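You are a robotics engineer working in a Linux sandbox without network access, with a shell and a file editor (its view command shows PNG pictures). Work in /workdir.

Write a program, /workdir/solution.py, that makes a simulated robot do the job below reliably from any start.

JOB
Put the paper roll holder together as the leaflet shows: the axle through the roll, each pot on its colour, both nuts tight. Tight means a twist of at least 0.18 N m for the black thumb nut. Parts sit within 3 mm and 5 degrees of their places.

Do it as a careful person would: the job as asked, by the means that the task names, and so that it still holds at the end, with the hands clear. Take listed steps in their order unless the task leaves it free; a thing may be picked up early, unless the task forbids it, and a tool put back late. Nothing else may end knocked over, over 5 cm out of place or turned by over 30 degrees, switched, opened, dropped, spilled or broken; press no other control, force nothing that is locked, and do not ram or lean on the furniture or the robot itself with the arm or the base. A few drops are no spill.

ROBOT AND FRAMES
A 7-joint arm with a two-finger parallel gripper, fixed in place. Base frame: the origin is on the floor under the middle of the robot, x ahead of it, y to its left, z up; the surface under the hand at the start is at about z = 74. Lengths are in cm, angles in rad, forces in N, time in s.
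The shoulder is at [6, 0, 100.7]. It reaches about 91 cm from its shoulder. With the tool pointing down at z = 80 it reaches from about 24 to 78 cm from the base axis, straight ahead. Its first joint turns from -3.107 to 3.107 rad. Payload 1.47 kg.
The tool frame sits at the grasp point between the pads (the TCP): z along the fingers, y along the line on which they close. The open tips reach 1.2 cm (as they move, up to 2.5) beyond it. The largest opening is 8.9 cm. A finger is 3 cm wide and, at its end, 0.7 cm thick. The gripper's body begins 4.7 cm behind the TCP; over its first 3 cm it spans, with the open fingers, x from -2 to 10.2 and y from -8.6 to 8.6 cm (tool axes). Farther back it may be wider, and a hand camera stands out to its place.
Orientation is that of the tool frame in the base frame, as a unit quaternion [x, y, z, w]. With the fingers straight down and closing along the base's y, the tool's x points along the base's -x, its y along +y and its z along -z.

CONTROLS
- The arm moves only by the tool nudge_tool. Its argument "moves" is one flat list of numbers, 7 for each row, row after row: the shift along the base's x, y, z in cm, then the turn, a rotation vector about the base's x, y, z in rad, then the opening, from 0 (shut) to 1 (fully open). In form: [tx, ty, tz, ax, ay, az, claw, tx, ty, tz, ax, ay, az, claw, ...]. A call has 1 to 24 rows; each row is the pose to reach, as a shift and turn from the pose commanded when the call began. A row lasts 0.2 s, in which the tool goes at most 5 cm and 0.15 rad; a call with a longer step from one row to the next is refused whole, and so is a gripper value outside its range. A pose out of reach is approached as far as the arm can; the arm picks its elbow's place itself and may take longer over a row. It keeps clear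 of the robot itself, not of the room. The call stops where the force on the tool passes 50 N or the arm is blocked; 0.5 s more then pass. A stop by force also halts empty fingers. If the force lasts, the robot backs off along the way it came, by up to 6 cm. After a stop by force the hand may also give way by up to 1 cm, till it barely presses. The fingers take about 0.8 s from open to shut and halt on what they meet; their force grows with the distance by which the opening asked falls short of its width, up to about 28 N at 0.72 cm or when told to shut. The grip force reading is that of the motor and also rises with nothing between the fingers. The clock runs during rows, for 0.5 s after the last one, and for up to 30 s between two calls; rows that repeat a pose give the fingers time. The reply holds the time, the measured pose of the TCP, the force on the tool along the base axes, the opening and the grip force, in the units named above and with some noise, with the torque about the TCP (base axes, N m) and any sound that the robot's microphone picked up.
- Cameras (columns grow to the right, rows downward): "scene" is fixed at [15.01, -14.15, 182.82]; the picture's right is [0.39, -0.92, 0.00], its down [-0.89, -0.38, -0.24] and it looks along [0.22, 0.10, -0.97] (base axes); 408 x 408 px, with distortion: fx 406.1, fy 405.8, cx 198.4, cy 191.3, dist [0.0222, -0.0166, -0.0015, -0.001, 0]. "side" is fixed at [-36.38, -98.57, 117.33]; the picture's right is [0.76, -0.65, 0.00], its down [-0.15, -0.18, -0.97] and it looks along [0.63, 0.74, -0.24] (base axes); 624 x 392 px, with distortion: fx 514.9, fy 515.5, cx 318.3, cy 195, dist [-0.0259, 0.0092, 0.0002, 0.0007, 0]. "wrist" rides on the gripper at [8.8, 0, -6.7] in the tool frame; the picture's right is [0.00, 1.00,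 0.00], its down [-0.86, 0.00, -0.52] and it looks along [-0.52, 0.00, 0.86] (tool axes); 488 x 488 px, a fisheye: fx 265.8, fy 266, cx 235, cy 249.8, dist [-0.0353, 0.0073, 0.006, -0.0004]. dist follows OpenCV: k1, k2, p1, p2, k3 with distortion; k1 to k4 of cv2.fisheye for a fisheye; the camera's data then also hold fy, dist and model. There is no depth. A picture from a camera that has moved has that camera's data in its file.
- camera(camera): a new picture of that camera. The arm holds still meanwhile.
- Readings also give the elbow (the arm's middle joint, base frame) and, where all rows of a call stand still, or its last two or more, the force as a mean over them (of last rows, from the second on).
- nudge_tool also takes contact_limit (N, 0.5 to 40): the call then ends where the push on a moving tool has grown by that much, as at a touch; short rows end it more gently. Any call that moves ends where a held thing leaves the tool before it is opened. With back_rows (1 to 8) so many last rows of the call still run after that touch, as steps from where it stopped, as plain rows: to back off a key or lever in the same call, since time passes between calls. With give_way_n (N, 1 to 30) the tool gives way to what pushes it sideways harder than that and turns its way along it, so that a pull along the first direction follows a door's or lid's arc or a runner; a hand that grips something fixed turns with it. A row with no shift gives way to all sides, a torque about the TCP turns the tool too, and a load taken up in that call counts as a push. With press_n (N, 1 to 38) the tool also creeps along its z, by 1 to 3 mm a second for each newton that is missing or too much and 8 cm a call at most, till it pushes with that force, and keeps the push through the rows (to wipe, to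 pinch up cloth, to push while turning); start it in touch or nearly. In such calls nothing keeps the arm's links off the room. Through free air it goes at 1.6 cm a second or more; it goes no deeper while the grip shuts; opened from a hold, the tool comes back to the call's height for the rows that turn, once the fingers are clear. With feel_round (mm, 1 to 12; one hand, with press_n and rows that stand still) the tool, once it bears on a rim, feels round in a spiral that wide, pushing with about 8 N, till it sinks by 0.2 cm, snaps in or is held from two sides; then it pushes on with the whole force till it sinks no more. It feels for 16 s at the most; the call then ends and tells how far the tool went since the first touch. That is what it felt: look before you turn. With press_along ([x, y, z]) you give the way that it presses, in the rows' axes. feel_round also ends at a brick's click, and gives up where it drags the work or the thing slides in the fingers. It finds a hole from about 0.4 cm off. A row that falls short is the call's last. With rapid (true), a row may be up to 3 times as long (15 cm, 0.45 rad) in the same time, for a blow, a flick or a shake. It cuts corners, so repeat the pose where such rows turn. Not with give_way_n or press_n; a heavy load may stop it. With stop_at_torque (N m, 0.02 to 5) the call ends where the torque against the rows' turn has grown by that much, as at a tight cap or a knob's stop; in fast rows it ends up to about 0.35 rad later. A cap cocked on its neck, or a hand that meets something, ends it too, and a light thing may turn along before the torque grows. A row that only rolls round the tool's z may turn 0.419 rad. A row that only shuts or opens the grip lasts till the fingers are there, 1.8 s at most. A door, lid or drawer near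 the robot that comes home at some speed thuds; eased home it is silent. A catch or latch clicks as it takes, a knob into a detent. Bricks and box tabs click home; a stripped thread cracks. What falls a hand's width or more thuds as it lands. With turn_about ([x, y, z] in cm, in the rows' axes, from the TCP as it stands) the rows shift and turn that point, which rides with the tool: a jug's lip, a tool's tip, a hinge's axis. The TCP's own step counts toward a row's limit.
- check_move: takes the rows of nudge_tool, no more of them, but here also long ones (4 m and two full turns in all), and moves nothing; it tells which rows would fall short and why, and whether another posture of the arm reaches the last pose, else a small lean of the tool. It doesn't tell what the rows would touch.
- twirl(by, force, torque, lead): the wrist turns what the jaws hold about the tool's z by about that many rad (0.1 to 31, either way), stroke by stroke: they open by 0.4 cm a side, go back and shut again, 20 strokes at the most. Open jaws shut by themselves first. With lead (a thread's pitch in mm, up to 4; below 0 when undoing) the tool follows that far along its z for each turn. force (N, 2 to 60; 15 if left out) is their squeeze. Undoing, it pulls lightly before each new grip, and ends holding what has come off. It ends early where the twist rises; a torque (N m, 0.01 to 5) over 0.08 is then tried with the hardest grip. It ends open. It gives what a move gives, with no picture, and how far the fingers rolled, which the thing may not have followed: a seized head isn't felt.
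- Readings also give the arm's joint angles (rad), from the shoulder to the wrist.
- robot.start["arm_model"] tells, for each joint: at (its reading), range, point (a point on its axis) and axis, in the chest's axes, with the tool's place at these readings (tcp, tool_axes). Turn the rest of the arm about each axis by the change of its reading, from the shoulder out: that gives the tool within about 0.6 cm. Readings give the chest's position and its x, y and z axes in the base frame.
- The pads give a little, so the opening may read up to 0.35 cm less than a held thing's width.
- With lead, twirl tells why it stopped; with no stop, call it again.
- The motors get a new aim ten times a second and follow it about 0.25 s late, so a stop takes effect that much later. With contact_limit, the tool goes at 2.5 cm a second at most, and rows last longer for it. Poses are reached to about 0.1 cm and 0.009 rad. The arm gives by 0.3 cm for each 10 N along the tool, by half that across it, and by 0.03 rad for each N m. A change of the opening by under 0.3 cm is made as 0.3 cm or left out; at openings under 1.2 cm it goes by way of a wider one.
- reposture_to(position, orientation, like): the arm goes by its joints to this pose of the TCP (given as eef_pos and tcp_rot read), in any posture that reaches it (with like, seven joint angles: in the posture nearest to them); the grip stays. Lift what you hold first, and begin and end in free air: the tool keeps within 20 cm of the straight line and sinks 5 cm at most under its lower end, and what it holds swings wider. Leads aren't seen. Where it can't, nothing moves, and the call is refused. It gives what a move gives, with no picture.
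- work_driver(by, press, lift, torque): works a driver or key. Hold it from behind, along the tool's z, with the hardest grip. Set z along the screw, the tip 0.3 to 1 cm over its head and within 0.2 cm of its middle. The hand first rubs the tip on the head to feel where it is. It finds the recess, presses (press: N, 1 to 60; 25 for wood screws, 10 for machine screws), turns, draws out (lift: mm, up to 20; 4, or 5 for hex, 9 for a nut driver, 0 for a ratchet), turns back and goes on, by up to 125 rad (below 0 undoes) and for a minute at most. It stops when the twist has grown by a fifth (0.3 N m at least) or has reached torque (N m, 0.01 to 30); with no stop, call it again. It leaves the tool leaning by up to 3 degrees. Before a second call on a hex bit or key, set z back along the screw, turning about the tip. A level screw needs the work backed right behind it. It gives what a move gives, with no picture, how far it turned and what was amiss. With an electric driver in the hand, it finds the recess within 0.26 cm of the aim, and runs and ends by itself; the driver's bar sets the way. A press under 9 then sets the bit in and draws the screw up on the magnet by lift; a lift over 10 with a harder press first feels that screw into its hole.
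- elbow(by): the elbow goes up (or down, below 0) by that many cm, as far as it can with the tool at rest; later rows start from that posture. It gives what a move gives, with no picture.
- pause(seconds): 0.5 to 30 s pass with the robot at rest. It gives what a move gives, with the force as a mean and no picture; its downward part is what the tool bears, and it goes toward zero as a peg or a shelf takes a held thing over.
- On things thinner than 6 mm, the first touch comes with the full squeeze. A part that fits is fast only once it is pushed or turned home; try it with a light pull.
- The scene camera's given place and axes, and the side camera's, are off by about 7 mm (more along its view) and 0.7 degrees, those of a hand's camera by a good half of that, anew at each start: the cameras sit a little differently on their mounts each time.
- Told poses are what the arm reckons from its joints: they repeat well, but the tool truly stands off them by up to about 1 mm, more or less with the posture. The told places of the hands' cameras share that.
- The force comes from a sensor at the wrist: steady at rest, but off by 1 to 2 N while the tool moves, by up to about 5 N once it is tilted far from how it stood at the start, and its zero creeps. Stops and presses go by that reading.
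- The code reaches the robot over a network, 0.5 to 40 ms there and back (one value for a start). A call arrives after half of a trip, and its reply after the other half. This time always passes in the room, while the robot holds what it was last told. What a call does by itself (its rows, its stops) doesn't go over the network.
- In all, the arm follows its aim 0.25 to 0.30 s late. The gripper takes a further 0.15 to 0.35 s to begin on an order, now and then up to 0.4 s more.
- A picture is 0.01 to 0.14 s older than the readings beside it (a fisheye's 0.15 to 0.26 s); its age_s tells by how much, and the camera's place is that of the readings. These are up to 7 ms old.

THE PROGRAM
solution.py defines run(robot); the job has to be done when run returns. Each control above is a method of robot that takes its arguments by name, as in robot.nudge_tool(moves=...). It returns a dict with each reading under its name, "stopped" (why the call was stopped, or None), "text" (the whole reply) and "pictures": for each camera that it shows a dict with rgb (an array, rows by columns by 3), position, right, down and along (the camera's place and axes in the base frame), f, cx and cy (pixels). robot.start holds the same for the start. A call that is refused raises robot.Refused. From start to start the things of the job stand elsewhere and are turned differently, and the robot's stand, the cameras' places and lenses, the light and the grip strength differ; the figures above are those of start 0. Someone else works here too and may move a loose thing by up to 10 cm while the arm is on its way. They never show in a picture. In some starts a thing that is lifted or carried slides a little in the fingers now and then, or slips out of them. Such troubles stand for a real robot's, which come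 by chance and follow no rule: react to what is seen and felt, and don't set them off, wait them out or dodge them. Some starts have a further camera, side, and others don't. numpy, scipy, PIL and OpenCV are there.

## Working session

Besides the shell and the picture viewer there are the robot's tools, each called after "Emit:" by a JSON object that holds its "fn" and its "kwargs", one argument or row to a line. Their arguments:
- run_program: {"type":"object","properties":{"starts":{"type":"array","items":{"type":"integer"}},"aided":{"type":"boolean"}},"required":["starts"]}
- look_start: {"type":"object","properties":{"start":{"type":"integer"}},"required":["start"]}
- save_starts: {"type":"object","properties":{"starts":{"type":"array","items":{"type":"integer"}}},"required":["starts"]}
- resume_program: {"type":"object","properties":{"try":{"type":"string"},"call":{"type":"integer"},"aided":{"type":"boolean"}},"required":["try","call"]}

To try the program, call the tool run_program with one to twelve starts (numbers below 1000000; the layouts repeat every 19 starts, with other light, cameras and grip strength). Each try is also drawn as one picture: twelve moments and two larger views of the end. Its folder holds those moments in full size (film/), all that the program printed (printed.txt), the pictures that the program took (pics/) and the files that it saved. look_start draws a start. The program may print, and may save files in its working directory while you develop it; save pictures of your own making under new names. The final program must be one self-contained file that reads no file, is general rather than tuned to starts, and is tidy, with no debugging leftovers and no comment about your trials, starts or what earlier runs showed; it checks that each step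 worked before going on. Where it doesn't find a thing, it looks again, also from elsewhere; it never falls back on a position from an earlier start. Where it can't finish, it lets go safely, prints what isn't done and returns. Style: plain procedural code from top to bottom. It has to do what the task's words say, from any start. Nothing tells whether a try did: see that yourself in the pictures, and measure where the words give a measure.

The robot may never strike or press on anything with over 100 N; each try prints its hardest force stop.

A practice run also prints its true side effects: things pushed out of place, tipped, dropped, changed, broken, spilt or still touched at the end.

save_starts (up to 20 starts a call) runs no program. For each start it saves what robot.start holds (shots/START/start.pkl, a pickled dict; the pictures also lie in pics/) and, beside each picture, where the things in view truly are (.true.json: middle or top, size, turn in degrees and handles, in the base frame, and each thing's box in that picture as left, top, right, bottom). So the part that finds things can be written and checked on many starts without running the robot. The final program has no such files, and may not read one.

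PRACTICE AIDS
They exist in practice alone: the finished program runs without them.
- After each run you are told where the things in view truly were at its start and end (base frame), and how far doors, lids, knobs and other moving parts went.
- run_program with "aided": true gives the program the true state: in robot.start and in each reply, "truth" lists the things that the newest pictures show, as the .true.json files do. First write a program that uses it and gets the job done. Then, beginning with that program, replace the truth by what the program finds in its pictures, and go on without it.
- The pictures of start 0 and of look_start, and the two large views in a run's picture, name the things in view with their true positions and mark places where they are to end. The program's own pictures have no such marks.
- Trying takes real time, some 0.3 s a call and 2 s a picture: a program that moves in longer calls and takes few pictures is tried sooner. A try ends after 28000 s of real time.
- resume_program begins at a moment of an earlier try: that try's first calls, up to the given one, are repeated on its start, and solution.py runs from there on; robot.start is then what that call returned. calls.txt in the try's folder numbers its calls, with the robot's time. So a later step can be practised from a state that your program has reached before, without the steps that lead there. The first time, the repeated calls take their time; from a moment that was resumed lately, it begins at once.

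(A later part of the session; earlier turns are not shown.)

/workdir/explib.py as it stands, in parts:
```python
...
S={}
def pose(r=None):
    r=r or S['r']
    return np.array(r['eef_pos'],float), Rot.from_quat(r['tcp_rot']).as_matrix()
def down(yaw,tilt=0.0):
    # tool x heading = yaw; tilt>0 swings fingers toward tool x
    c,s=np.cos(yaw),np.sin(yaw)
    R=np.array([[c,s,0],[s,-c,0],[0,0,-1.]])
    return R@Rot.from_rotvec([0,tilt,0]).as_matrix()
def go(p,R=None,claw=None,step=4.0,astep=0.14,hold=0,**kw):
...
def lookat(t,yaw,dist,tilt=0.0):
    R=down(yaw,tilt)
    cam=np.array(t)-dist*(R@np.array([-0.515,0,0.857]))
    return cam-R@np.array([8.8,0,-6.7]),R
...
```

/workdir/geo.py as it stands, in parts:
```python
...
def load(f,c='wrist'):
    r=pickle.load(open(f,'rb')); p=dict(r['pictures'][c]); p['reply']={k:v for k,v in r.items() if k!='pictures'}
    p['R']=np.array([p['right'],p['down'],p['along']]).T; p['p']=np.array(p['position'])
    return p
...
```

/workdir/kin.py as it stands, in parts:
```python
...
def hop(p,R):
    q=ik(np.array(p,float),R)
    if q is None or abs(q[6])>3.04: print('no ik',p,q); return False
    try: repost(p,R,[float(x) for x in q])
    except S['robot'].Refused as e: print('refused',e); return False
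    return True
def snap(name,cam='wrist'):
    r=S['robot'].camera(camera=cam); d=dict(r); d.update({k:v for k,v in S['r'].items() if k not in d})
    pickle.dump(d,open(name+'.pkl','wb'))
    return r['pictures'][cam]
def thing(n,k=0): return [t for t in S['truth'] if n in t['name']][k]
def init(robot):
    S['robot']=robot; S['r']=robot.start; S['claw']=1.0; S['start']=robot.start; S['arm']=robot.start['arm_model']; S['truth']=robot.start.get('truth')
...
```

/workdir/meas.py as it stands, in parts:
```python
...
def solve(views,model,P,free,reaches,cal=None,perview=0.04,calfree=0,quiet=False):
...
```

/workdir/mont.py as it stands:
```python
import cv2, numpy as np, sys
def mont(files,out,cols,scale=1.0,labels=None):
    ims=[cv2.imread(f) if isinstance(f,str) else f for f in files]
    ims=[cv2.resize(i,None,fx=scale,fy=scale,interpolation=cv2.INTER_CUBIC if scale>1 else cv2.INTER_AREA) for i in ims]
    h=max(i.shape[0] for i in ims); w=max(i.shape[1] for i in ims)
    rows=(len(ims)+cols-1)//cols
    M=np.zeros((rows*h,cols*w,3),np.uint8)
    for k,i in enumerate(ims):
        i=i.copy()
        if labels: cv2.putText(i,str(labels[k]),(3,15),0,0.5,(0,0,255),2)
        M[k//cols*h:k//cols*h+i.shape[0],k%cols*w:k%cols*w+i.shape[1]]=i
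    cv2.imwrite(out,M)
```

View /workdir/v/a.png

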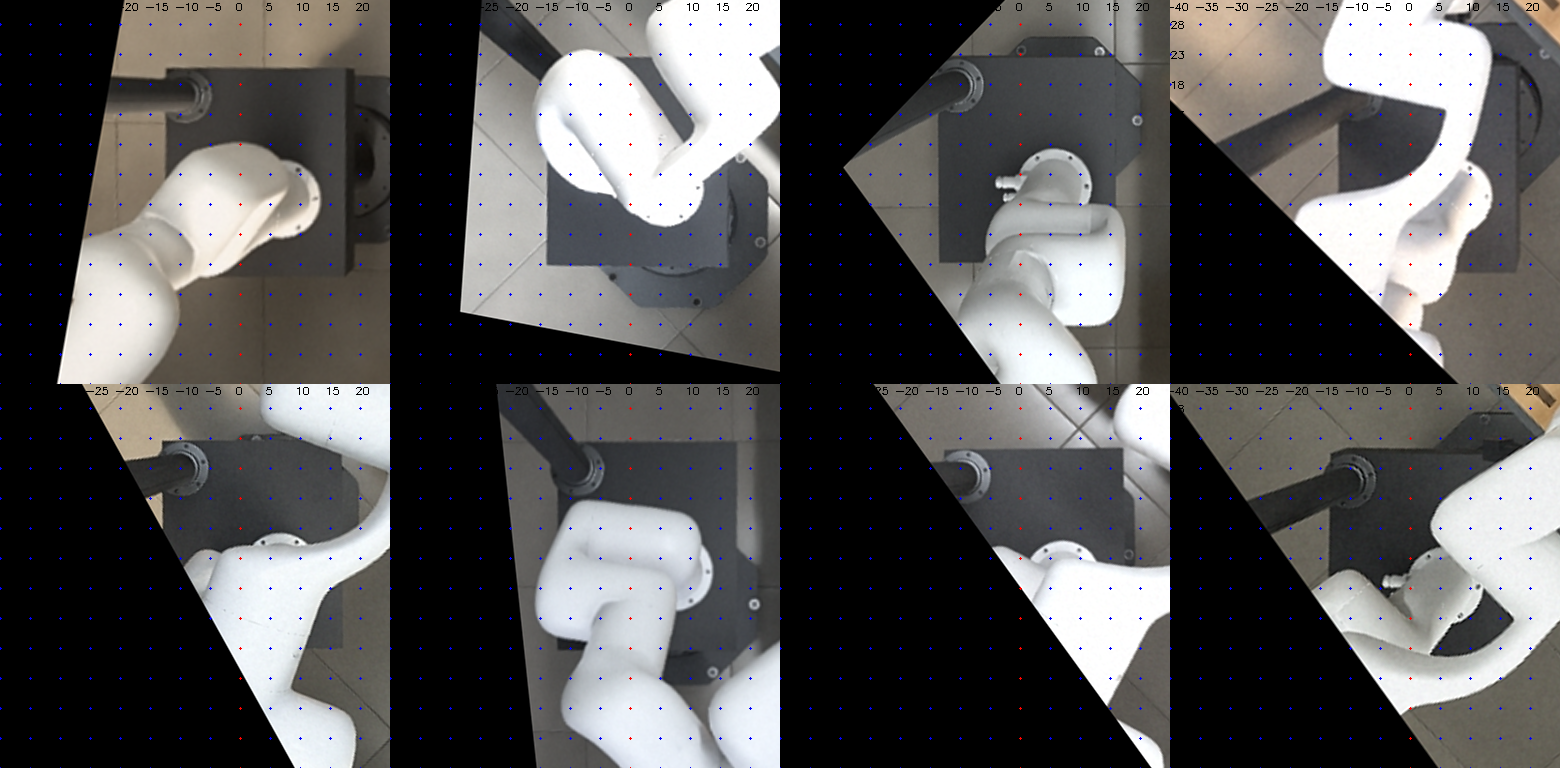

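Emit:
{"fn": "run_program", "kwargs": {
  "starts": [0],
  "aided": true
}}

```text
start 0: the program ran to its end; ended at 67 s after 55 calls; force stops 0; side effects: none; picture: runs/004_start0/film.png
truly, at the start (base frame, cm): roll holder base middle [41.5, 14.2, 76.1], turned -2.0 degrees; slotted holder cheek middle [35.0, -14.5, 78.9], turned -91.0 degrees; slotted holder cheek middle [46.0, -14.8, 78.9], turned -91.0 degrees; green crayon pot middle [32.8, -23.1, 78.6], turned 158.0 degrees; red crayon pot middle [40.4, -26.3, 78.6], turned -16.0 degrees; blue crayon pot middle [53.9, -31.4, 78.6], turned -171.0 degrees; yellow crayon pot middle [61.1, -15.5, 76.5], turned -93.0 degrees; drawing paper roll middle [41.0, 49.8, 78.0], turned -7.0 degrees; wooden roll axle middle [40.0, 41.7, 77.6], turned -7.0 degrees; paper guide bar middle [39.2, 34.7, 77.1], turned -7.0 degrees; black thumb nut middle [27.1, -12.1, 76.4], turned -133.0 degrees; black thumb nut middle [40.8, -38.8, 74.6], turned -48.0 degrees; paper roll board middle [40.1, 42.7, 75.6], turned -97.0 degrees
truly, at the end (base frame, cm): roll holder base middle [41.5, 14.2, 76.1], turned -2.0 degrees; slotted holder cheek middle [35.0, -14.5, 78.9], turned -91.0 degrees; slotted holder cheek middle [46.0, -14.8, 78.9], turned -91.0 degrees; green crayon pot middle [32.8, -23.1, 78.6], turned 158.0 degrees; red crayon pot middle [40.4, -26.3, 78.6], turned -16.0 degrees; blue crayon pot middle [53.9, -31.4, 78.6], turned -171.0 degrees; yellow crayon pot middle [61.1, -15.5, 76.5], turned -93.0 degrees; drawing paper roll middle [41.0, 49.8, 78.0], turned -7.0 degrees; wooden roll axle middle [40.0, 41.7, 77.6], turned -7.0 degrees; paper guide bar middle [39.2, 34.7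, 77.1], turned -7.0 degrees; black thumb nut middle [27.1, -12.1, 76.4], turned -133.0 degrees; black thumb nut middle [40.8, -38.8, 74.6], turned -48.0 degrees; paper roll board middle [40.1, 42.7, 75.6], turned -97.0 degrees
 0.134, 0.031, 2.211, -0.007, 0.796, -0.967]
([0, 0, 1], [0, 0, 0]) 8 err [ 0.02 -0.03  0.01] [ 0.002 -0.001  0.001] [0.997, 0.133, 0.035, 2.211, -0.007, 0.796, -0.965]
([0, 0, 1], [0.03, 0, 0]) 1 err [-0.03  0.03  0.04] [ 0.002 -0.001  0.001] [0.995, 0.133, 0.037, 2.21, -0.009, 0.796, -0.965]
([0, 0, 1], [0.03, 0, 0]) 1 err [ 0.   -0.05  0.01] [ 0.002 -0.001  0.001] [0.991, 0.133, 0.04, 2.211, -0.009, 0.796, -0.965]
([0, 0, 1], [0.06, 0, 0]) 1 err [-0.05 -0.07  0.02] [ 0.002 -0.001  0.001] [0.99, 0.131, 0.042, 2.211, -0.009, 0.798, -0.965]
([0, 0, 1], [0.06, 0, 0]) 1 err [-0.02  0.04  0.09] [ 0.002 -0.001  0.001] [0.986, 0.133, 0.044, 2.208, -0.009, 0.798, -0.965]
([0, 0, 1], [0.0, 0.04, 0]) 1 err [0.02 0.03 0.01] [ 0.002 -0.001  0.001] [0.984, 0.136, 0.047, 2.208, -0.01, 0.796, -0.963]
([0, 0, 1], [0.0, 0.04, 0]) 1 err [-0.03 -0.02  0.02] [ 0.002 -0.001  0.001] [0.983, 0.133, 0.049, 2.211, -0.01, 0.796, -0.963]
([1, 0, 0], [0, 0, 0]) 1 err [0.03 0.03 0.01] [ 0.002 -0.001  0.001] [0.981, 0.134, 0.051, 2.21, -0.01, 0.796, -0.963]
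([-1, 0, 0], [0, 0, 0]) 1 err [-0.04  0.04  0.01] [ 0.002 -0.001  0.001] [0.977, 0.133, 0.054, 2.211, -0.01, 0.796, -0.962]
([0, 1, 0], [0, 0, 0]) 1 err [-0.03  0.01 -0.08] [ 0.002 -0.001  0.001] [0.976, 0.134, 0.056, 2.211, -0.012, 0.794, -0.962]
([0, -1, 0], [0, 0, 0]) 1 err [ 0.   -0.03 -0.06] [ 0.002 -0.001  0.001] [0.972, 0.134, 0.059, 2.211, -0.012, 0.794, -0.962]
([0, 0, -1], [0, 0, 0]) 1 err [-0.04 -0.07 -0.04] [ 0.002 -0.001  0.001] [0.97, 0.131, 0.061, 2.215, -0.012, 0.794, -0.962]
([0, 0, 4], [0, 0, 0]) 1 err [ 0.   -0.04  0.01] [ 0.002 -0.001  0.001] [0.962, 0.131, 0.07, 2.213, -0.014, 0.796, -0.96]
([0, 0, 0.3], [0, 0, 0]) 1 err [ 0.01 -0.01 -0.01] [ 0.002 -0.001  0.001] [0.96, 0.133, 0.072, 2.211, -0.014, 0.796, -0.96]
([0, 0, -0.3],) 1 err [ 0.03  0.06 -0.03] [ 0.002 -0.001  0.001] [0.96, 0.14, 0.072, 2.213, -0.016, 0.787, -0.96]
([0, 0, -0.6],) 1 err [ 0.    0.   -0.04] [ 0.002 -0.001  0.001] [0.96, 0.147, 0.072, 2.217, -0.016, 0.778, -0.96]
([0, 0, -0.9],) 1 err [-0.03 -0.02 -0.05] [ 0.002 -0.001  0.001] [0.96, 0.15, 0.073, 2.22, -0.017, 0.77, -0.958]
([0, 0, -1.2],) 1 err [-0.03 -0.02 -0.04] [ 0.002 -0.001  0.001] [0.958, 0.155, 0.073, 2.224, -0.017, 0.761, -0.958]
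([0, 0, -2],) 4 err [-0.01  0.    0.04] [ 0.002 -0.001  0.001] [0.958, 0.171, 0.073, 2.229, -0.019, 0.742, -0.956]
([0, 0, -2], [0, 0, -2], [0, 0, -2]) 1 err [-0.02 -0.01  0.04] [ 0.002 -0.001  0.001] [0.958, 0.171, 0.073, 2.229, -0.019, 0.74, -0.956]
```

```bash
cd /workdir; head -28 runs/004*/printed.txt
```

```text
hop [ 0.01 -0.02  5.03]
([0, 0, 0],) 2 err [ 0.09 -0.03  0.03] [0.002 0.002 0.003] [0.382, -0.147, 0.007, 2.571, 0.003, 0.719, 0.082]
([0, 0, 1], [0, 0, 0]) 1 err [ 0.03 -0.04  0.04] [0.002 0.    0.003] [0.38, -0.148, 0.007, 2.574, 0.003, 0.717, 0.082]
([0, 0, 1], [0, 0, 0]) 1 err [ 0.03 -0.04  0.01] [0.002 0.    0.003] [0.38, -0.148, 0.009, 2.574, 0.003, 0.716, 0.082]
([0, 0, 1], [0, 0, 0]) 1 err [ 0.   -0.05  0.02] [0.002 0.    0.003] [0.379, -0.15, 0.009, 2.574, 0.003, 0.717, 0.082]
([0, 0, 1], [0, 0, 0]) 8 err [ 0.05 -0.04  0.03] [0.002 0.    0.003] [0.379, -0.148, 0.01, 2.573, 0.005, 0.717, 0.082]
([0, 0, 1], [0, 0, 0]) 8 err [0.01 0.03 0.03] [0.002 0.002 0.003] [0.379, -0.148, 0.012, 2.574, 0.005, 0.717, 0.084]
([0, 0, 1], [0.03, 0, 0]) 1 err [0.   0.03 0.01] [0.002 0.    0.003] [0.377, -0.148, 0.014, 2.574, 0.005, 0.716, 0.084]
([0, 0, 1], [0.03, 0, 0]) 1 err [0.02 0.03 0.06] [0.002 0.    0.003] [0.377, -0.147, 0.014, 2.571, 0.005, 0.717, 0.082]
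([0, 0, 1], [0.06, 0, 0]) 1 err [-0.06  0.02 -0.02] [0.002 0.002 0.003] [0.375, -0.147, 0.016, 2.574, 0.005, 0.716, 0.082]
([0, 0, 1], [0.06, 0, 0]) 1 err [0.   0.04 0.06] [0.002 0.    0.003] [0.375, -0.147, 0.016, 2.571, 0.005, 0.717, 0.082]
([0, 0, 1], [0.0, 0.04, 0]) 1 err [-0.02 -0.04 -0.02] [0.002 0.    0.003] [0.374, -0.148, 0.016, 2.574, 0.005, 0.716, 0.082]
([0, 0, 1], [0.0, 0.04, 0]) 1 err [ 0.03 -0.02  0.02] [0.002 0.    0.003] [0.374, -0.148, 0.017, 2.573, 0.005, 0.717, 0.082]
([1, 0, 0], [0, 0, 0]) 1 err [-0.01 -0.07  0.01] [0.002 0.    0.003] [0.372, -0.148, 0.017, 2.576, 0.005, 0.716, 0.08]
([-1, 0, 0], [0, 0, 0]) 1 err [-0.03 -0.03  0.  ] [0.002 0.002 0.003] [0.372, -0.148, 0.019, 2.574, 0.007, 0.717, 0.08]
([0, 1, 0], [0, 0, 0]) 1 err [0.01 0.02 0.  ] [0.002 0.    0.003] [0.372, -0.148, 0.019, 2.574, 0.007, 0.716, 0.082]
([0, -1, 0], [0, 0, 0]) 1 err [ 0.   -0.03  0.  ] [0.002 0.002 0.003] [0.37, -0.148, 0.021, 2.574, 0.007, 0.716, 0.082]
([0, 0, -1], [0, 0, 0]) 1 err [ 0.01 -0.02  0.01] [0.002 0.    0.003] [0.368, -0.148, 0.021, 2.574, 0.007, 0.716, 0.082]
([0, 0, 4], [0, 0, 0]) 1 err [ 0.03 -0.01  0.01] [0.002 0.002 0.003] [0.365, -0.147, 0.024, 2.573, 0.007, 0.717, 0.08]
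([0, 0, 0.3], [0, 0, 0]) 1 err [ 0.02 -0.01  0.01] [0.002 0.002 0.003] [0.365, -0.148, 0.024, 2.574, 0.007, 0.716, 0.08]
([0, 0, -0.3],) 1 err [ 0.04  0.02 -0.03] [0.002 0.002 0.003] [0.365, -0.14, 0.024, 2.576, 0.007, 0.707, 0.08]
([0, 0, -0.6],) 1 err [ 0.04  0.01 -0.03] [0.002 0.002 0.003] [0.365, -0.131, 0.026, 2.58, 0.007, 0.695, 0.08]
([0, 0, -0.9],) 1 err [ 0.04  0.02 -0.03] [0.002 0.002 0.003] [0.365, -0.124, 0.026, 2.581, 0.007, 0.684, 0.08]
([0, 0, -1.2],) 1 err [-0.07  0.   -0.03] [0.002 0.002 0.003] [0.365, -0.119, 0.026, 2.588, 0.007, 0.674, 0.082]
([0, 0, -2],) 4 err [ 0.01  0.01 -0.04] [0.002 0.002 0.003] [0.363, -0.096, 0.026, 2.592, 0.007, 0.646, 0.082]
([0, 0, -2], [0, 0, -2], [0, 0, -2]) 1 err [ 0.02  0.02 -0.01] [0.002 0.    0.003] [0.365, -0.096, 0.026, 2.592, 0.007, 0.646, 0.082]
hop [0.04 0.02 4.99]
([0, 0, 0],) 2 err [0.   0.   0.02] [0.    0.    0.001] [0.901, 0.134, 0.133, 2.21, -0.026, 0.798, -0.953]
```

```bash
cd /workdir; python3 - <<'E'
from geo import *
import glob
def rel(f):
    p=load(f); r=p['reply']; T=Rot.from_quat(r['tcp_rot']).as_matrix()
    return np.r_[T.T@(p['p']-r['eef_pos']),Rot.from_matrix(T.T@p['R']).as_rotvec()]
for g in ['runs/003_start0/cal?.pkl','runs/003_start0/base?.pkl','runs/003_start4/cal?.pkl','shots/*/start.pkl']:
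    A=np.array([rel(f) for f in sorted(glob.glob(g))]); print(g,A.mean(0),A.std(0))
    if 'start0/cal' in g: print(A)
E
```

```text
runs/003_start0/cal?.pkl [ 8.783  0.007 -6.809 -0.425 -0.426  1.53 ] [0.066 0.055 0.024 0.002 0.001 0.001]
[[ 8.714 -0.087 -6.82  -0.427 -0.425  1.53 ]
 [ 8.803 -0.02  -6.843 -0.425 -0.427  1.531]
 [ 8.833  0.029 -6.796 -0.424 -0.428  1.528]
 [ 8.753  0.064 -6.812 -0.423 -0.427  1.53 ]
 [ 8.67   0.053 -6.812 -0.424 -0.426  1.531]
 [ 8.763  0.051 -6.838 -0.424 -0.426  1.53 ]
 [ 8.849 -0.071 -6.767 -0.428 -0.425  1.531]
 [ 8.879  0.035 -6.783 -0.426 -0.426  1.531]]
runs/003_start0/base?.pkl [ 8.788 -0.008 -6.832 -0.426 -0.426  1.53 ] [0.04  0.072 0.016 0.001 0.001 0.001]
runs/003_start4/cal?.pkl [ 8.556  0.003 -6.7   -0.426 -0.426  1.527] [0.05  0.055 0.018 0.002 0.002 0.001]
shots/*/start.pkl [ 8.648 -0.007 -6.857 -0.426 -0.426  1.529] [0.059 0.049 0.046 0.001 0.001 0.001]
```

```bash
cd /workdir; cat > e4.py <<'E'
def still(): 
    S['r']=S['robot'].pause(seconds=0.5)
def run(robot):
    init(robot)
    p0,R0=pose(); go([p0[0],p0[1],112])
    b=thing('base'); c=np.array(b['centre']); c[2]=76.3; br=np.arctan2(c[1],c[0]-6)
    for i,a in enumerate([-0.8,0,0.8]):
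        R=down(br+a,0.5); cam=np.array([6+42*np.cos(br+a),42*np.sin(br+a),121])
        if hop(cam-R@[8.8,0,-6.7],R): still(); snap('sur%d'%i)
    snap('scene','scene')
    for i,y in enumerate([-2.3,-0.8,0.8,2.3]):
        p,R=lookat(c,br+y,[20,27,27,20][i]); 
        if hop(p,R): still(); snap('cal%d'%i)
    if abs(c[0]-41.5)<.01 and abs(c[1]-14.2)<.01:
        tgt=np.array([40,14,84.]); R=down(0.3); hop(tgt+[0,0,5],R)
        k=0
        for D in [[[0,0,-2.5],[0,0,-5]]]+[[[0.02,0,0]]]*8+[[[0,0.03,0]]]*6+[[[0,0,1],[0,0,0]]]*3+[[[0,0,1],[0.03,0,0]]]*3+[[[0,0,-.3]]]*3+[[[-1,0,0],[0,0,0]],[[1,0,0],[0,0,0]]]:
            r=robot.nudge_tool(moves=[float(x) for d in D+D[-1:] for x in d+[0,0,0,1]]); S['r']=r; tgt=tgt+D[-1]
            snap('step%02d'%k); k+=1; print(tgt+[0,0,5],r['eef_pos'])
        return
    for i,n in enumerate(['red','yellow','green','blue','nut','nut']):
        t=np.array(thing(n,i==5)['centre']); b2=np.arctan2(t[1],t[0]-6); p0,R0=pose()
        for j,y in enumerate([-1.2,1.2] if (thing(n,i==5)['tilt']%180>5) else [1.2]):
            p,R=lookat(t,b2+y,24)
            if hop(p,R): still(); snap('obj%d%d'%(i,j))
E
cat explib.py kin.py e4.py > solution.py
```

```text
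(no output)
```

Emit:
{"fn": "run_program", "kwargs": {
  "starts": [0,1,8,11,12,16],
  "aided": true
}}

```text
start 0: the program ran to its end; ended at 57 s after 76 calls; force stops 0; side effects: none; picture: runs/005_start0/film.png
truly, at the start (base frame, cm): roll holder base middle [41.5, 14.2, 76.1], turned -2.0 degrees; slotted holder cheek middle [35.0, -14.5, 78.9], turned -91.0 degrees; slotted holder cheek middle [46.0, -14.8, 78.9], turned -91.0 degrees; green crayon pot middle [32.8, -23.1, 78.6], turned 158.0 degrees; red crayon pot middle [40.4, -26.3, 78.6], turned -16.0 degrees; blue crayon pot middle [53.9, -31.4, 78.6], turned -171.0 degrees; yellow crayon pot middle [61.1, -15.5, 76.5], turned -93.0 degrees; drawing paper roll middle [41.0, 49.8, 78.0], turned -7.0 degrees; wooden roll axle middle [40.0, 41.7, 77.6], turned -7.0 degrees; paper guide bar middle [39.2, 34.7, 77.1], turned -7.0 degrees; black thumb nut middle [27.1, -12.1, 76.4], turned -133.0 degrees; black thumb nut middle [40.8, -38.8, 74.6], turned -48.0 degrees; paper roll board middle [40.1, 42.7, 75.6], turned -97.0 degrees
truly, at the end (base frame, cm): roll holder base middle [41.5, 14.2, 76.1], turned -2.0 degrees; slotted holder cheek middle [35.0, -14.5, 78.9], turned -91.0 degrees; slotted holder cheek middle [46.0, -14.8, 78.9], turned -91.0 degrees; green crayon pot middle [32.8, -23.1, 78.6], turned 158.0 degrees; red crayon pot middle [40.4, -26.3, 78.6], turned -16.0 degrees; blue crayon pot middle [53.9, -31.4, 78.6], turned -171.0 degrees; yellow crayon pot middle [61.1, -15.5, 76.5], turned -93.0 degrees; drawing paper roll middle [41.0, 49.8, 78.0], turned -7.0 degrees; wooden roll axle middle [40.0, 41.7, 77.6], turned -7.0 degrees; paper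 guide bar middle [39.2, 34.7, 77.1], turned -7.0 degrees; black thumb nut middle [27.1, -12.1, 76.4], turned -133.0 degrees; black thumb nut middle [40.8, -38.8, 74.6], turned -48.0 degrees; paper roll holder leaflet middle [70.0, 13.5, 87.3], turned -88.0 degrees; paper roll board middle [40.1, 42.7, 75.6], turned -97.0 degrees; holder parts board middle [39.8, -22.2, 74.9], turned -91.0 degrees
[40. 14. 84.] [39.98, 13.99, 83.98]
[40.02 14.   84.  ] [39.99, 14.0, 84.02]
[40.04 14.   84.  ] [39.99, 14.0, 84.01]
[40.06 14.   84.  ] [40.07, 14.04, 84.0]
[40.08 14.   84.  ] [40.07, 14.04, 83.99]
[40.1 14.  84. ] [40.07, 14.04, 83.99]
[40.12 14.   84.  ] [40.07, 14.04, 83.99]
[40.14 14.   84.  ] [40.07, 14.04, 83.99]
[40.16 14.   84.  ] [40.21, 13.97, 84.0]
[40.16 14.03 84.  ] [40.17, 14.08, 84.0]
[40.16 14.06 84.  ] [40.17, 14.07, 84.0]
[40.16 14.09 84.  ] [40.17, 14.07, 84.0]
[40.16 14.12 84.  ] [40.17, 14.07, 84.0]
[40.16 14.15 84.  ] [40.13, 14.17, 83.98]
[40.16 14.18 84.  ] [40.13, 14.17, 83.98]
[40.16 14.18 84.  ] [40.18, 14.19, 84.01]
[40.16 14.18 84.  ] [40.14, 14.18, 84.01]
[40.16 14.18 84.  ] [40.1, 14.16, 83.95]
[40.19 14.18 84.  ] [40.16, 14.19, 83.98]
[40.22 14.18 84.  ] [40.18, 14.2, 84.0]
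[40.25 14.18 84.  ] [40.22, 14.22, 84.05]
[40.25 14.18 83.7 ] [40.25, 14.23, 83.75]
[40.25 14.18 83.4 ] [40.27, 14.22, 83.4]
[40.25 14.18 83.1 ] [40.18, 14.18, 83.11]
[40.25 14.18 83.1 ] [40.24, 14.18, 83.09]
[40.25 14.18 83.1 ] [40.2, 14.14, 83.1]

start 1: the program ran to its end; ended at 48 s after 42 calls; force stops 0; side effects: none; picture: runs/005_start1/film.png
truly, at the start (base frame, cm): roll holder base middle [42.2, 2.6, 76.1], turned -97.0 degrees; slotted holder cheek middle [40.2, -24.0, 78.9], turned -84.0 degrees; slotted holder cheek middle [51.2, -22.9, 78.9], turned -84.0 degrees; green crayon pot middle [42.0, -33.8, 78.6], turned -19.0 degrees; red crayon pot middle [47.2, -50.4, 76.5], turned -179.0 degrees; blue crayon pot middle [56.6, -29.5, 78.6], turned -170.0 degrees; yellow crayon pot middle [59.2, -39.6, 78.6], turned -82.0 degrees; drawing paper roll middle [50.7, 45.4, 78.0], turned 1.0 degrees; wooden roll axle middle [50.8, 37.2, 77.6], turned 1.0 degrees; paper guide bar middle [50.9, 30.2, 77.1], turned 1.0 degrees; black thumb nut middle [33.3, -26.4, 76.4], turned 116.0 degrees; black thumb nut middle [33.7, -42.2, 76.4], turned -58.0 degrees; holder parts board middle [46.0, -30.9, 74.9], turned -84.0 degrees
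truly, at the end (base frame, cm): roll holder base middle [42.2, 2.6, 76.1], turned -97.0 degrees; slotted holder cheek middle [40.2, -24.0, 78.9], turned -84.0 degrees; slotted holder cheek middle [51.2, -22.9, 78.9], turned -84.0 degrees; green crayon pot middle [42.0, -33.8, 78.6], turned -19.0 degrees; red crayon pot middle [47.2, -50.4, 76.5], turned -179.0 degrees; blue crayon pot middle [56.6, -29.5, 78.6], turned -170.0 degrees; yellow crayon pot middle [59.2, -39.6, 78.6], turned -82.0 degrees; drawing paper roll middle [50.7, 45.4, 78.0], turned 1.0 degrees; wooden roll axle middle [50.8, 37.2, 77.6], turned 1.0 degrees; paper guide bar middle [50.9, 30.2, 77.1], turned 1.0 degrees; black thumb nut middle [33.3, -26.4, 76.4], turned 116.0 degrees; black thumb nut middle [33.7, -42.2, 76.4], turned -58.0 degrees; holder parts board middle [46.0, -30.9, 74.9], turned -84.0 degrees
refused it found no way there; nothing moved

start 8: the program ran to its end; ended at 54 s after 45 calls; force stops 0; side effects: none; picture: runs/005_start8/film.png
truly, at the start (base frame, cm): roll holder base middle [49.5, 12.9, 76.1], turned -96.0 degrees; slotted holder cheek middle [41.7, -13.3, 78.9], turned -95.0 degrees; slotted holder cheek middle [52.7, -14.3, 78.9], turned -95.0 degrees; green crayon pot middle [33.2, -21.4, 78.6], turned -17.0 degrees; red crayon pot middle [42.8, -29.2, 78.6], turned -95.0 degrees; blue crayon pot middle [57.9, -22.4, 78.6], turned -10.0 degrees; yellow crayon pot middle [54.4, -34.4, 78.6], turned 45.0 degrees; drawing paper roll middle [44.9, 55.6, 78.0], turned 7.0 degrees; wooden roll axle middle [46.0, 47.5, 77.6], turned 7.0 degrees; paper guide bar middle [46.9, 40.5, 77.1], turned 7.0 degrees; black thumb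 nut middle [29.1, -32.9, 75.4], turned 177.0 degrees; black thumb nut middle [30.8, -10.5, 75.4], turned 76.0 degrees; holder parts board middle [46.0, -21.2, 74.9], turned -95.0 degrees
truly, at the end (base frame, cm): roll holder base middle [49.5, 12.9, 76.1], turned -96.0 degrees; slotted holder cheek middle [41.7, -13.3, 78.9], turned -95.0 degrees; slotted holder cheek middle [52.7, -14.3, 78.9], turned -95.0 degrees; green crayon pot middle [33.2, -21.4, 78.6], turned -17.0 degrees; red crayon pot middle [42.8, -29.2, 78.6], turned -95.0 degrees; blue crayon pot middle [57.9, -22.4, 78.6], turned -10.0 degrees; yellow crayon pot middle [54.4, -34.4, 78.6], turned 45.0 degrees; drawing paper roll middle [44.9, 55.6, 78.0], turned 7.0 degrees; wooden roll axle middle [46.0, 47.5, 77.6], turned 7.0 degrees; paper guide bar middle [46.9, 40.5, 77.1], turned 7.0 degrees; black thumb nut middle [29.1, -32.9, 75.4], turned 177.0 degrees; black thumb nut middle [30.8, -10.5, 75.4], turned 76.0 degrees; holder parts board middle [46.0, -21.2, 74.9], turned -95.0 degrees
refused it found no way there; nothing moved

start 11: the program ran to its end; ended at 43 s after 38 calls; force stops 0; side effects: none; picture: runs/005_start11/film.png
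truly, at the start (base frame, cm): roll holder base middle [29.6, 38.8, 76.1], turned -47.0 degrees; slotted holder cheek middle [46.0, 19.9, 78.9], turned -52.0 degrees; slotted holder cheek middle [54.7, 26.7, 78.9], turned -52.0 degrees; green crayon pot middle [53.6, 11.3, 78.6], turned 117.0 degrees; red crayon pot middle [66.4, 2.4, 76.5], turned -143.0 degrees; blue crayon pot middle [72.8, 31.5, 76.5], turned -56.0 degrees; yellow crayon pot middle [74.4, 20.9, 77.5], turned -132.0 degrees; drawing paper roll middle [3.2, 69.0, 78.0], turned 50.0 degrees; wooden roll axle middle [9.5, 63.7, 77.6], turned 50.0 degrees; paper guide bar middle [14.9, 59.3, 77.1], turned 50.0 degrees; black thumb nut middle [54.8, 2.6, 76.4], turned 150.0 degrees; black thumb nut middle [53.1, -5.0, 74.6], turned 19.0 degrees
truly, at the end (base frame, cm): roll holder base middle [29.6, 38.8, 76.1], turned -47.0 degrees; slotted holder cheek middle [46.0, 19.9, 78.9], turned -52.0 degrees; slotted holder cheek middle [54.7, 26.7, 78.9], turned -52.0 degrees; green crayon pot middle [53.6, 11.3, 78.6], turned 117.0 degrees; red crayon pot middle [66.4, 2.4, 76.5], turned -143.0 degrees; blue crayon pot middle [72.8, 31.5, 76.5], turned -56.0 degrees; yellow crayon pot middle [74.4, 20.9, 77.5], turned -132.0 degrees; drawing paper roll middle [3.2, 69.0, 78.0], turned 50.0 degrees; wooden roll axle middle [9.5, 63.7, 77.6], turned 50.0 degrees; paper guide bar middle [14.9, 59.3, 77.1], turned 50.0 degrees; black thumb nut middle [54.8, 2.6, 76.4], turned 150.0 degrees; black thumb nut middle [53.1, -5.0, 74.6], turned 19.0 degrees; holder parts board middle [54.5, 17.1, 74.9], turned -52.0 degrees
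no ik [76.603 18.104 91.368] None
no ik [74.664 24.45  91.368] None
no ik [75.382 29.049 90.368] None
no ik [72.552 35.051 90.368] None

start 12: the program ran to its end; ended at 44 s after 38 calls; force stops 0; side effects: none; picture: runs/005_start12/film.png
truly, at the start (base frame, cm): roll holder base middle [31.7, 49.8, 76.1], turned -46.0 degrees; slotted holder cheek middle [45.0, 24.0, 78.9], turned -46.0 degrees; slotted holder cheek middle [52.9, 31.7, 78.9], turned -46.0 degrees; green crayon pot middle [55.0, 21.9, 78.6], turned -30.0 degrees; red crayon pot middle [60.0, 12.0, 78.6], turned -8.0 degrees; blue crayon pot middle [71.7, 29.4, 77.5], turned 151.0 degrees; yellow crayon pot middle [68.2, 38.7, 76.5], turned 130.0 degrees; drawing paper roll middle [2.3, 76.2, 78.0], turned 52.0 degrees; wooden roll axle middle [8.7, 71.2, 77.6], turned 52.0 degrees; paper guide bar middle [14.2, 66.8, 77.1], turned 52.0 degrees; black thumb nut middle [63.4, 17.9, 76.4], turned 139.0 degrees; black thumb nut middle [42.0, 30.4, 75.4], turned -132.0 degrees; holder parts board middle [53.9, 22.1, 74.9], turned -46.0 degrees
truly, at the end (base frame, cm): roll holder base middle [31.7, 49.8, 76.1], turned -46.0 degrees; slotted holder cheek middle [45.0, 24.0, 78.9], turned -46.0 degrees; slotted holder cheek middle [52.9, 31.7, 78.9], turned -46.0 degrees; green crayon pot middle [55.0, 21.9, 78.6], turned -30.0 degrees; red crayon pot middle [60.0, 12.0, 78.6], turned -8.0 degrees; blue crayon pot middle [71.7, 29.4, 77.5], turned 151.0 degrees; yellow crayon pot middle [68.2, 38.7, 76.5], turned 130.0 degrees; drawing paper roll middle [2.3, 76.2, 78.0], turned 52.0 degrees; wooden roll axle middle [8.7, 71.2, 77.6], turned 52.0 degrees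; paper guide bar middle [14.2, 66.8, 77.1], turned 52.0 degrees; black thumb nut middle [63.4, 17.9, 76.4], turned 139.0 degrees; black thumb nut middle [42.0, 30.4, 75.4], turned -132.0 degrees; holder parts board middle [53.9, 22.1, 74.9], turned -46.0 degrees; paper roll holder leaflet middle [50.0, 70.5, 87.3], turned -44.0 degrees; hut roof board middle [64.3, 35.4, 54.4], turned 135.0 degrees
no ik [71.048 36.564 90.368] None
no ik [67.542 42.199 90.368] None
no ik [74.233 26.898 91.368] None
no ik [71.522 32.956 91.368] None

start 16: the program ran to its end; ended at 55 s after 45 calls; force stops 0; side effects: none; picture: runs/005_start16/film.png
truly, at the start (base frame, cm): roll holder base middle [44.5, 13.0, 76.1], turned 85.0 degrees; slotted holder cheek middle [41.8, -14.7, 78.9], turned -85.0 degrees; slotted holder cheek middle [52.8, -13.8, 78.9], turned -85.0 degrees; green crayon pot middle [45.0, -22.0, 78.6], turned -85.0 degrees; red crayon pot middle [47.4, -32.7, 78.6], turned -59.0 degrees; blue crayon pot middle [68.6, -16.3, 76.5], turned -68.0 degrees; yellow crayon pot middle [66.2, -31.1, 77.5], turned 21.0 degrees; drawing paper roll middle [47.6, 56.5, 78.0], turned -9.0 degrees; wooden roll axle middle [46.3, 48.4, 77.6], turned -9.0 degrees; paper guide bar middle [45.2, 41.5, 77.1], turned -9.0 degrees; black thumb nut middle [53.5, -20.3, 76.4], turned 134.0 degrees; black thumb nut middle [37.9, -27.9, 76.4], turned -69.0 degrees; paper roll board middle [46.5, 49.4, 75.6], turned -99.0 degrees
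truly, at the end (base frame, cm): roll holder base middle [44.5, 13.0, 76.1], turned 85.0 degrees; slotted holder cheek middle [41.8, -14.7, 78.9], turned -85.0 degrees; slotted holder cheek middle [52.8, -13.8, 78.9], turned -85.0 degrees; green crayon pot middle [45.0, -22.0, 78.6], turned -85.0 degrees; red crayon pot middle [47.4, -32.7, 78.6], turned -59.0 degrees; blue crayon pot middle [68.6, -16.3, 76.5], turned -68.0 degrees; yellow crayon pot middle [66.2, -31.1, 77.5], turned 21.0 degrees; drawing paper roll middle [47.6, 56.5, 78.0], turned -9.0 degrees; wooden roll axle middle [46.3, 48.4, 77.6], turned -9.0 degrees; paper guide bar middle [45.2, 41.5, 77.1], turned -9.0 degrees; black thumb nut middle [53.5, -20.3, 76.4], turned 134.0 degrees; black thumb nut middle [37.9, -27.9, 76.4], turned -69.0 degrees; holder parts board middle [47.5, -21.8, 74.9], turned -85.0 degrees
refused it found no way there; nothing moved
```

```bash
cd /workdir; ls runs; ls -l --time-style=full-iso runs/005*/film.png runs/005*/solution.py
```

```text
002_start0
003_start0
003_start4
004_start0
005_start0
005_start1
005_start11
005_start12
005_start16
005_start8
-rw-r--r-- 1 agent agent 1095883 1970-01-01 00:00:00.000000000 +0000 runs/005_start0/film.png
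-rw-r--r-- 1 agent agent    5183 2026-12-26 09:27:58.230062416 +0000 runs/005_start0/solution.py
-rw-r--r-- 1 agent agent  988746 1970-01-01 00:00:00.000000000 +0000 runs/005_start1/film.png
-rw-r--r-- 1 agent agent    5183 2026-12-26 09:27:17.087596654 +0000 runs/005_start1/solution.py
-rw-r--r-- 1 agent agent  995468 1970-01-01 00:00:00.000000000 +0000 runs/005_start11/film.png
-rw-r--r-- 1 agent agent    5183 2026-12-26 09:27:16.944442242 +0000 runs/005_start11/solution.py
-rw-r--r-- 1 agent agent 1102614 1970-01-01 00:00:00.000000000 +0000 runs/005_start12/film.png
-rw-r--r-- 1 agent agent    5183 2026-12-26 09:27:58.129579575 +0000 runs/005_start12/solution.py
-rw-r--r-- 1 agent agent 1083800 1970-01-01 00:00:00.000000000 +0000 runs/005_start16/film.png
-rw-r--r-- 1 agent agent    5183 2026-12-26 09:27:17.938126769 +0000 runs/005_start16/solution.py
-rw-r--r-- 1 agent agent 1085451 1970-01-01 00:00:00.000000000 +0000 runs/005_start8/film.png
-rw-r--r-- 1 agent agent    5183 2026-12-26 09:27:17.196828536 +0000 runs/005_start8/solution.py
```

```bash
cd /workdir; cat > m4.py <<'E'
from meas import *
from mont import *
D='runs/005_start0/'
V=[load(D+n+'.pkl') for n in ['cal%d'%i for i in range(4)]]
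P=dict(x=41.5,y=14.2,z=76.3,yaw=-.039,L=32,W=23,a1=3.5,a2=10.5,py=7.6,rr=2.55,dd=.9,dr=2.19,sx=12,sy=0,sw=1.63,sl=5.63,tx=12.6,ty=-8.8,wz=.06,wr=.92)
P,cal,dv,C=solve(V,basemodel,P,['x','y','z','yaw'],[10,8,6,4,3,2,1.5],calfree=6,perview=.01,cal=np.r_[-0.143,0.626,0.277,0.001,0,-0.006,0,0,0])
L=[l.replace('[',' ').replace(']',' ').replace(',',' ').split() for l in open(D+'printed.txt')]; L=np.array([l for l in L if len(l)==6],float)
out=[]
for k in range(len(L)):
    v=load(D+'step%02d.pkl'%k); Q,_,_,_=solve([v],basemodel,P,['x','y','z'],[2,1.5],cal=cal,perview=1e-4,quiet=True)
    d=np.array([Q[a]-P[a] for a in 'xyz'])
    out.append(np.r_[L[k,3:]-L[k,:3],v['p']-L[k,:3],v['p']-d-L[k,:3],v['R'][2,0],v['R'][2,2],v['R'][0,0]])
out=np.array(out); out-=np.median(out,0); print(np.round(out*np.r_[[100]*9,[1000]*3]).astype(int)); print(out.std(0))
mont([load('runs/005_start%d/sur%d.pkl'%(s,i))['rgb'][:410,:,::-1] for s in(11,12,16) for i in range(3)],'v/a.png',3)
E
python3 m4.py
```

```text
med 0.15029903771503447 n 2166 {'x': 41.517, 'y': 14.197, 'z': 79.069, 'yaw': -0.027}
cal [-0.236  2.057 -2.101  0.003  0.006 -0.016  0.     0.     0.   ] dv rms [0.003 0.003 0.004]
[[ 0 -2 -2  3 -4 -4  2 -3  0  0  1  0]
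 [-1 -1  2  1 -4 -1 -2 -3  0  0  0  0]
 [-2 -1  1 -1 -4 -1 -4 -3  0  0  0  0]
 [ 3  3  0  4  1 -1  4  2  0  0  0  0]
 [ 2  3 -1  2  1 -1  1  1  0  0  0  0]
 [-1  3 -1  0  1 -1 -1  1 -1  0  0  0]
 [-2  3 -1 -2  1 -1 -3  1 -1  0  0  0]
 [-5  3 -1 -4  1 -1 -5  1  0  0  0  0]
 [ 8 -4  0  8 -4 -1  8 -6  1  0  0  0]
 [ 4  4  0  3  2  1  2  3  0  0  0  0]
 [ 4  0  0  3 -2  1  2 -1  0  0  0  0]
 [ 4 -3  0  3 -5  1  2 -4  0  0  0  0]
 [ 4 -6  0  3 -8  1  2 -7  0  0  0  0]
 [ 0  1 -2 -2  1  0 -2  1  0  0  0  0]
 [ 0 -2 -2 -2 -2  0 -1 -4  0  0  0  0]
 [ 5  0  1  3  0  2  3 -2  2  0  0  0]
 [ 1 -1  1 -1 -1  3  0 -3  3  0  0  0]
 [-3 -3 -5 -5 -3 -3 -4 -4 -2  0  0  0]
 [-1  0 -2 -2  0  0  1  0  3  0  0  0]
 [-2  1  0 -3  1  1 -2  0  2  0  0  0]
 [-1  3  5  0  2  7 -2  1  5  0  0  0]
 [ 2  4  5 -1  4  3 -1  2  4  0  0  0]
 [ 5  3  0  5  3  5  2  4  1  0  0  0]
 [-5 -1  1 -5 -1  1 -5  0  1  0  0  0]
 [ 2 -1 -1  3  1 -1  0 -1  1  0  0  0]
 [-2 -5  0 -2 -3  1  7  0  1  0  0  0]]
[0.03  0.028 0.02  0.032 0.028 0.023 0.033 0.027 0.016 0.    0.    0.   ]Traceback (most recent call last):
  File "/workdir/m4.py", line 14, in <module>
    mont([load('runs/005_start%d/sur%d.pkl'%(s,i))['rgb'][:410,:,::-1] for s in(11,12,16) for i in range(3)],'v/a.png',3)
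          ~~~~^^^^^^^^^^^^^^^^^^^^^^^^^^^^^^^^^^^^
  File "/workdir/geo.py", line 5, in load
    r=pickle.load(open(f,'rb')); p=dict(r['pictures'][c]); p['reply']={k:v for k,v in r.items() if k!='pictures'}
                  ~~~~^^^^^^^^
FileNotFoundError: [Errno 2] No such file or directory: 'runs/005_start16/sur0.pkl'
```

View /workdir/v/a.png

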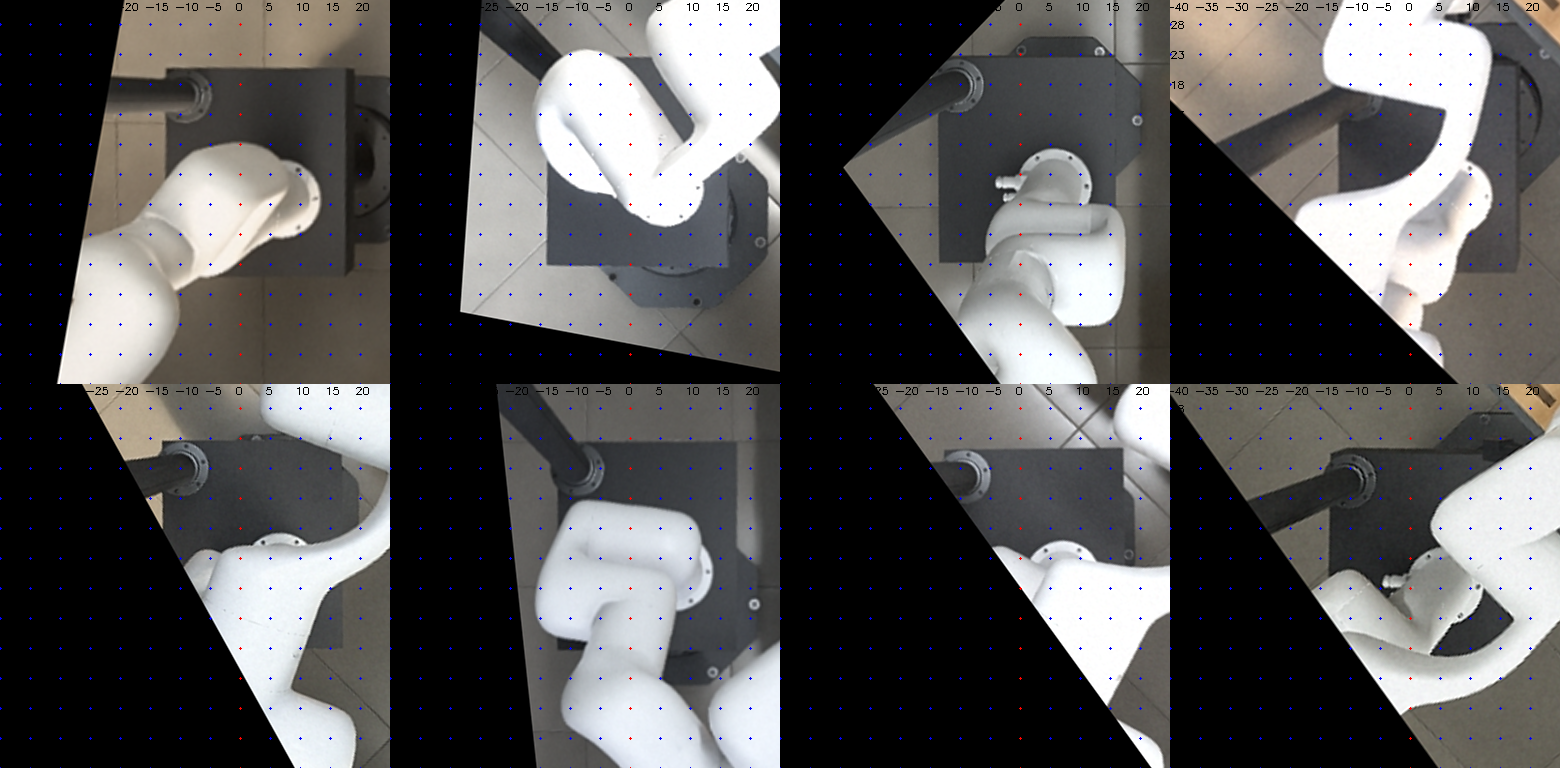

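```bash
cd /workdir; cat > col.py <<'E'
from geo import *
from mont import *
def maps(rgb):
    im=cv2.GaussianBlur(rgb.astype(np.float32),(0,0),0.7)
    hi,lo=im.max(2),im.min(2); grey=((hi-lo)<0.27*hi)&(hi>40)&(hi<215); grey[400:]=0
    w=np.median(im[grey]/im[grey].mean(1,keepdims=True),0); print(w,np.median(hi[grey]))
    r,g,b=np.moveaxis(im,2,0); m=hi+20
    return dict(red=(r-2*g+b)/m,yellow=((g-b)-0.7*np.abs(r-g))/m,green=(g-np.maximum(r,b))/m,blue=(b-np.maximum(r,g))/m,teal=(np.minimum(g,b)-r-0.7*np.abs(g-b))/m,wood=(r-b)/m)
ims=[]
for f in ['runs/005_start11/sur1.pkl','runs/005_start12/sur0.pkl','runs/005_start1/sur1.pkl','shots/11/start.pkl']:
    p=load(f); M=maps(p['rgb']); o=np.zeros_like(p['rgb'])
    o[M['wood']>.25]=(90,60,30)
    for k,t,c in [('red',.33,(255,0,0)),('yellow',.36,(255,255,0)),('green',.2,(0,255,0)),('blue',.25,(0,0,255)),('teal',.2,(0,255,255))]: o[M[k]>t]=c
    ims.append(np.vstack([p['rgb'][:410],o[:410]])[...,::-1])
mont(ims,'v/a.png',4)
E
python3 col.py
```

```text
[0.997 1.021 0.987] 109.431984
[1.007 1.017 0.977] 87.83504
[1.119 0.99  0.891] 134.65077
[1.008 1.018 0.976] 139.6268
```

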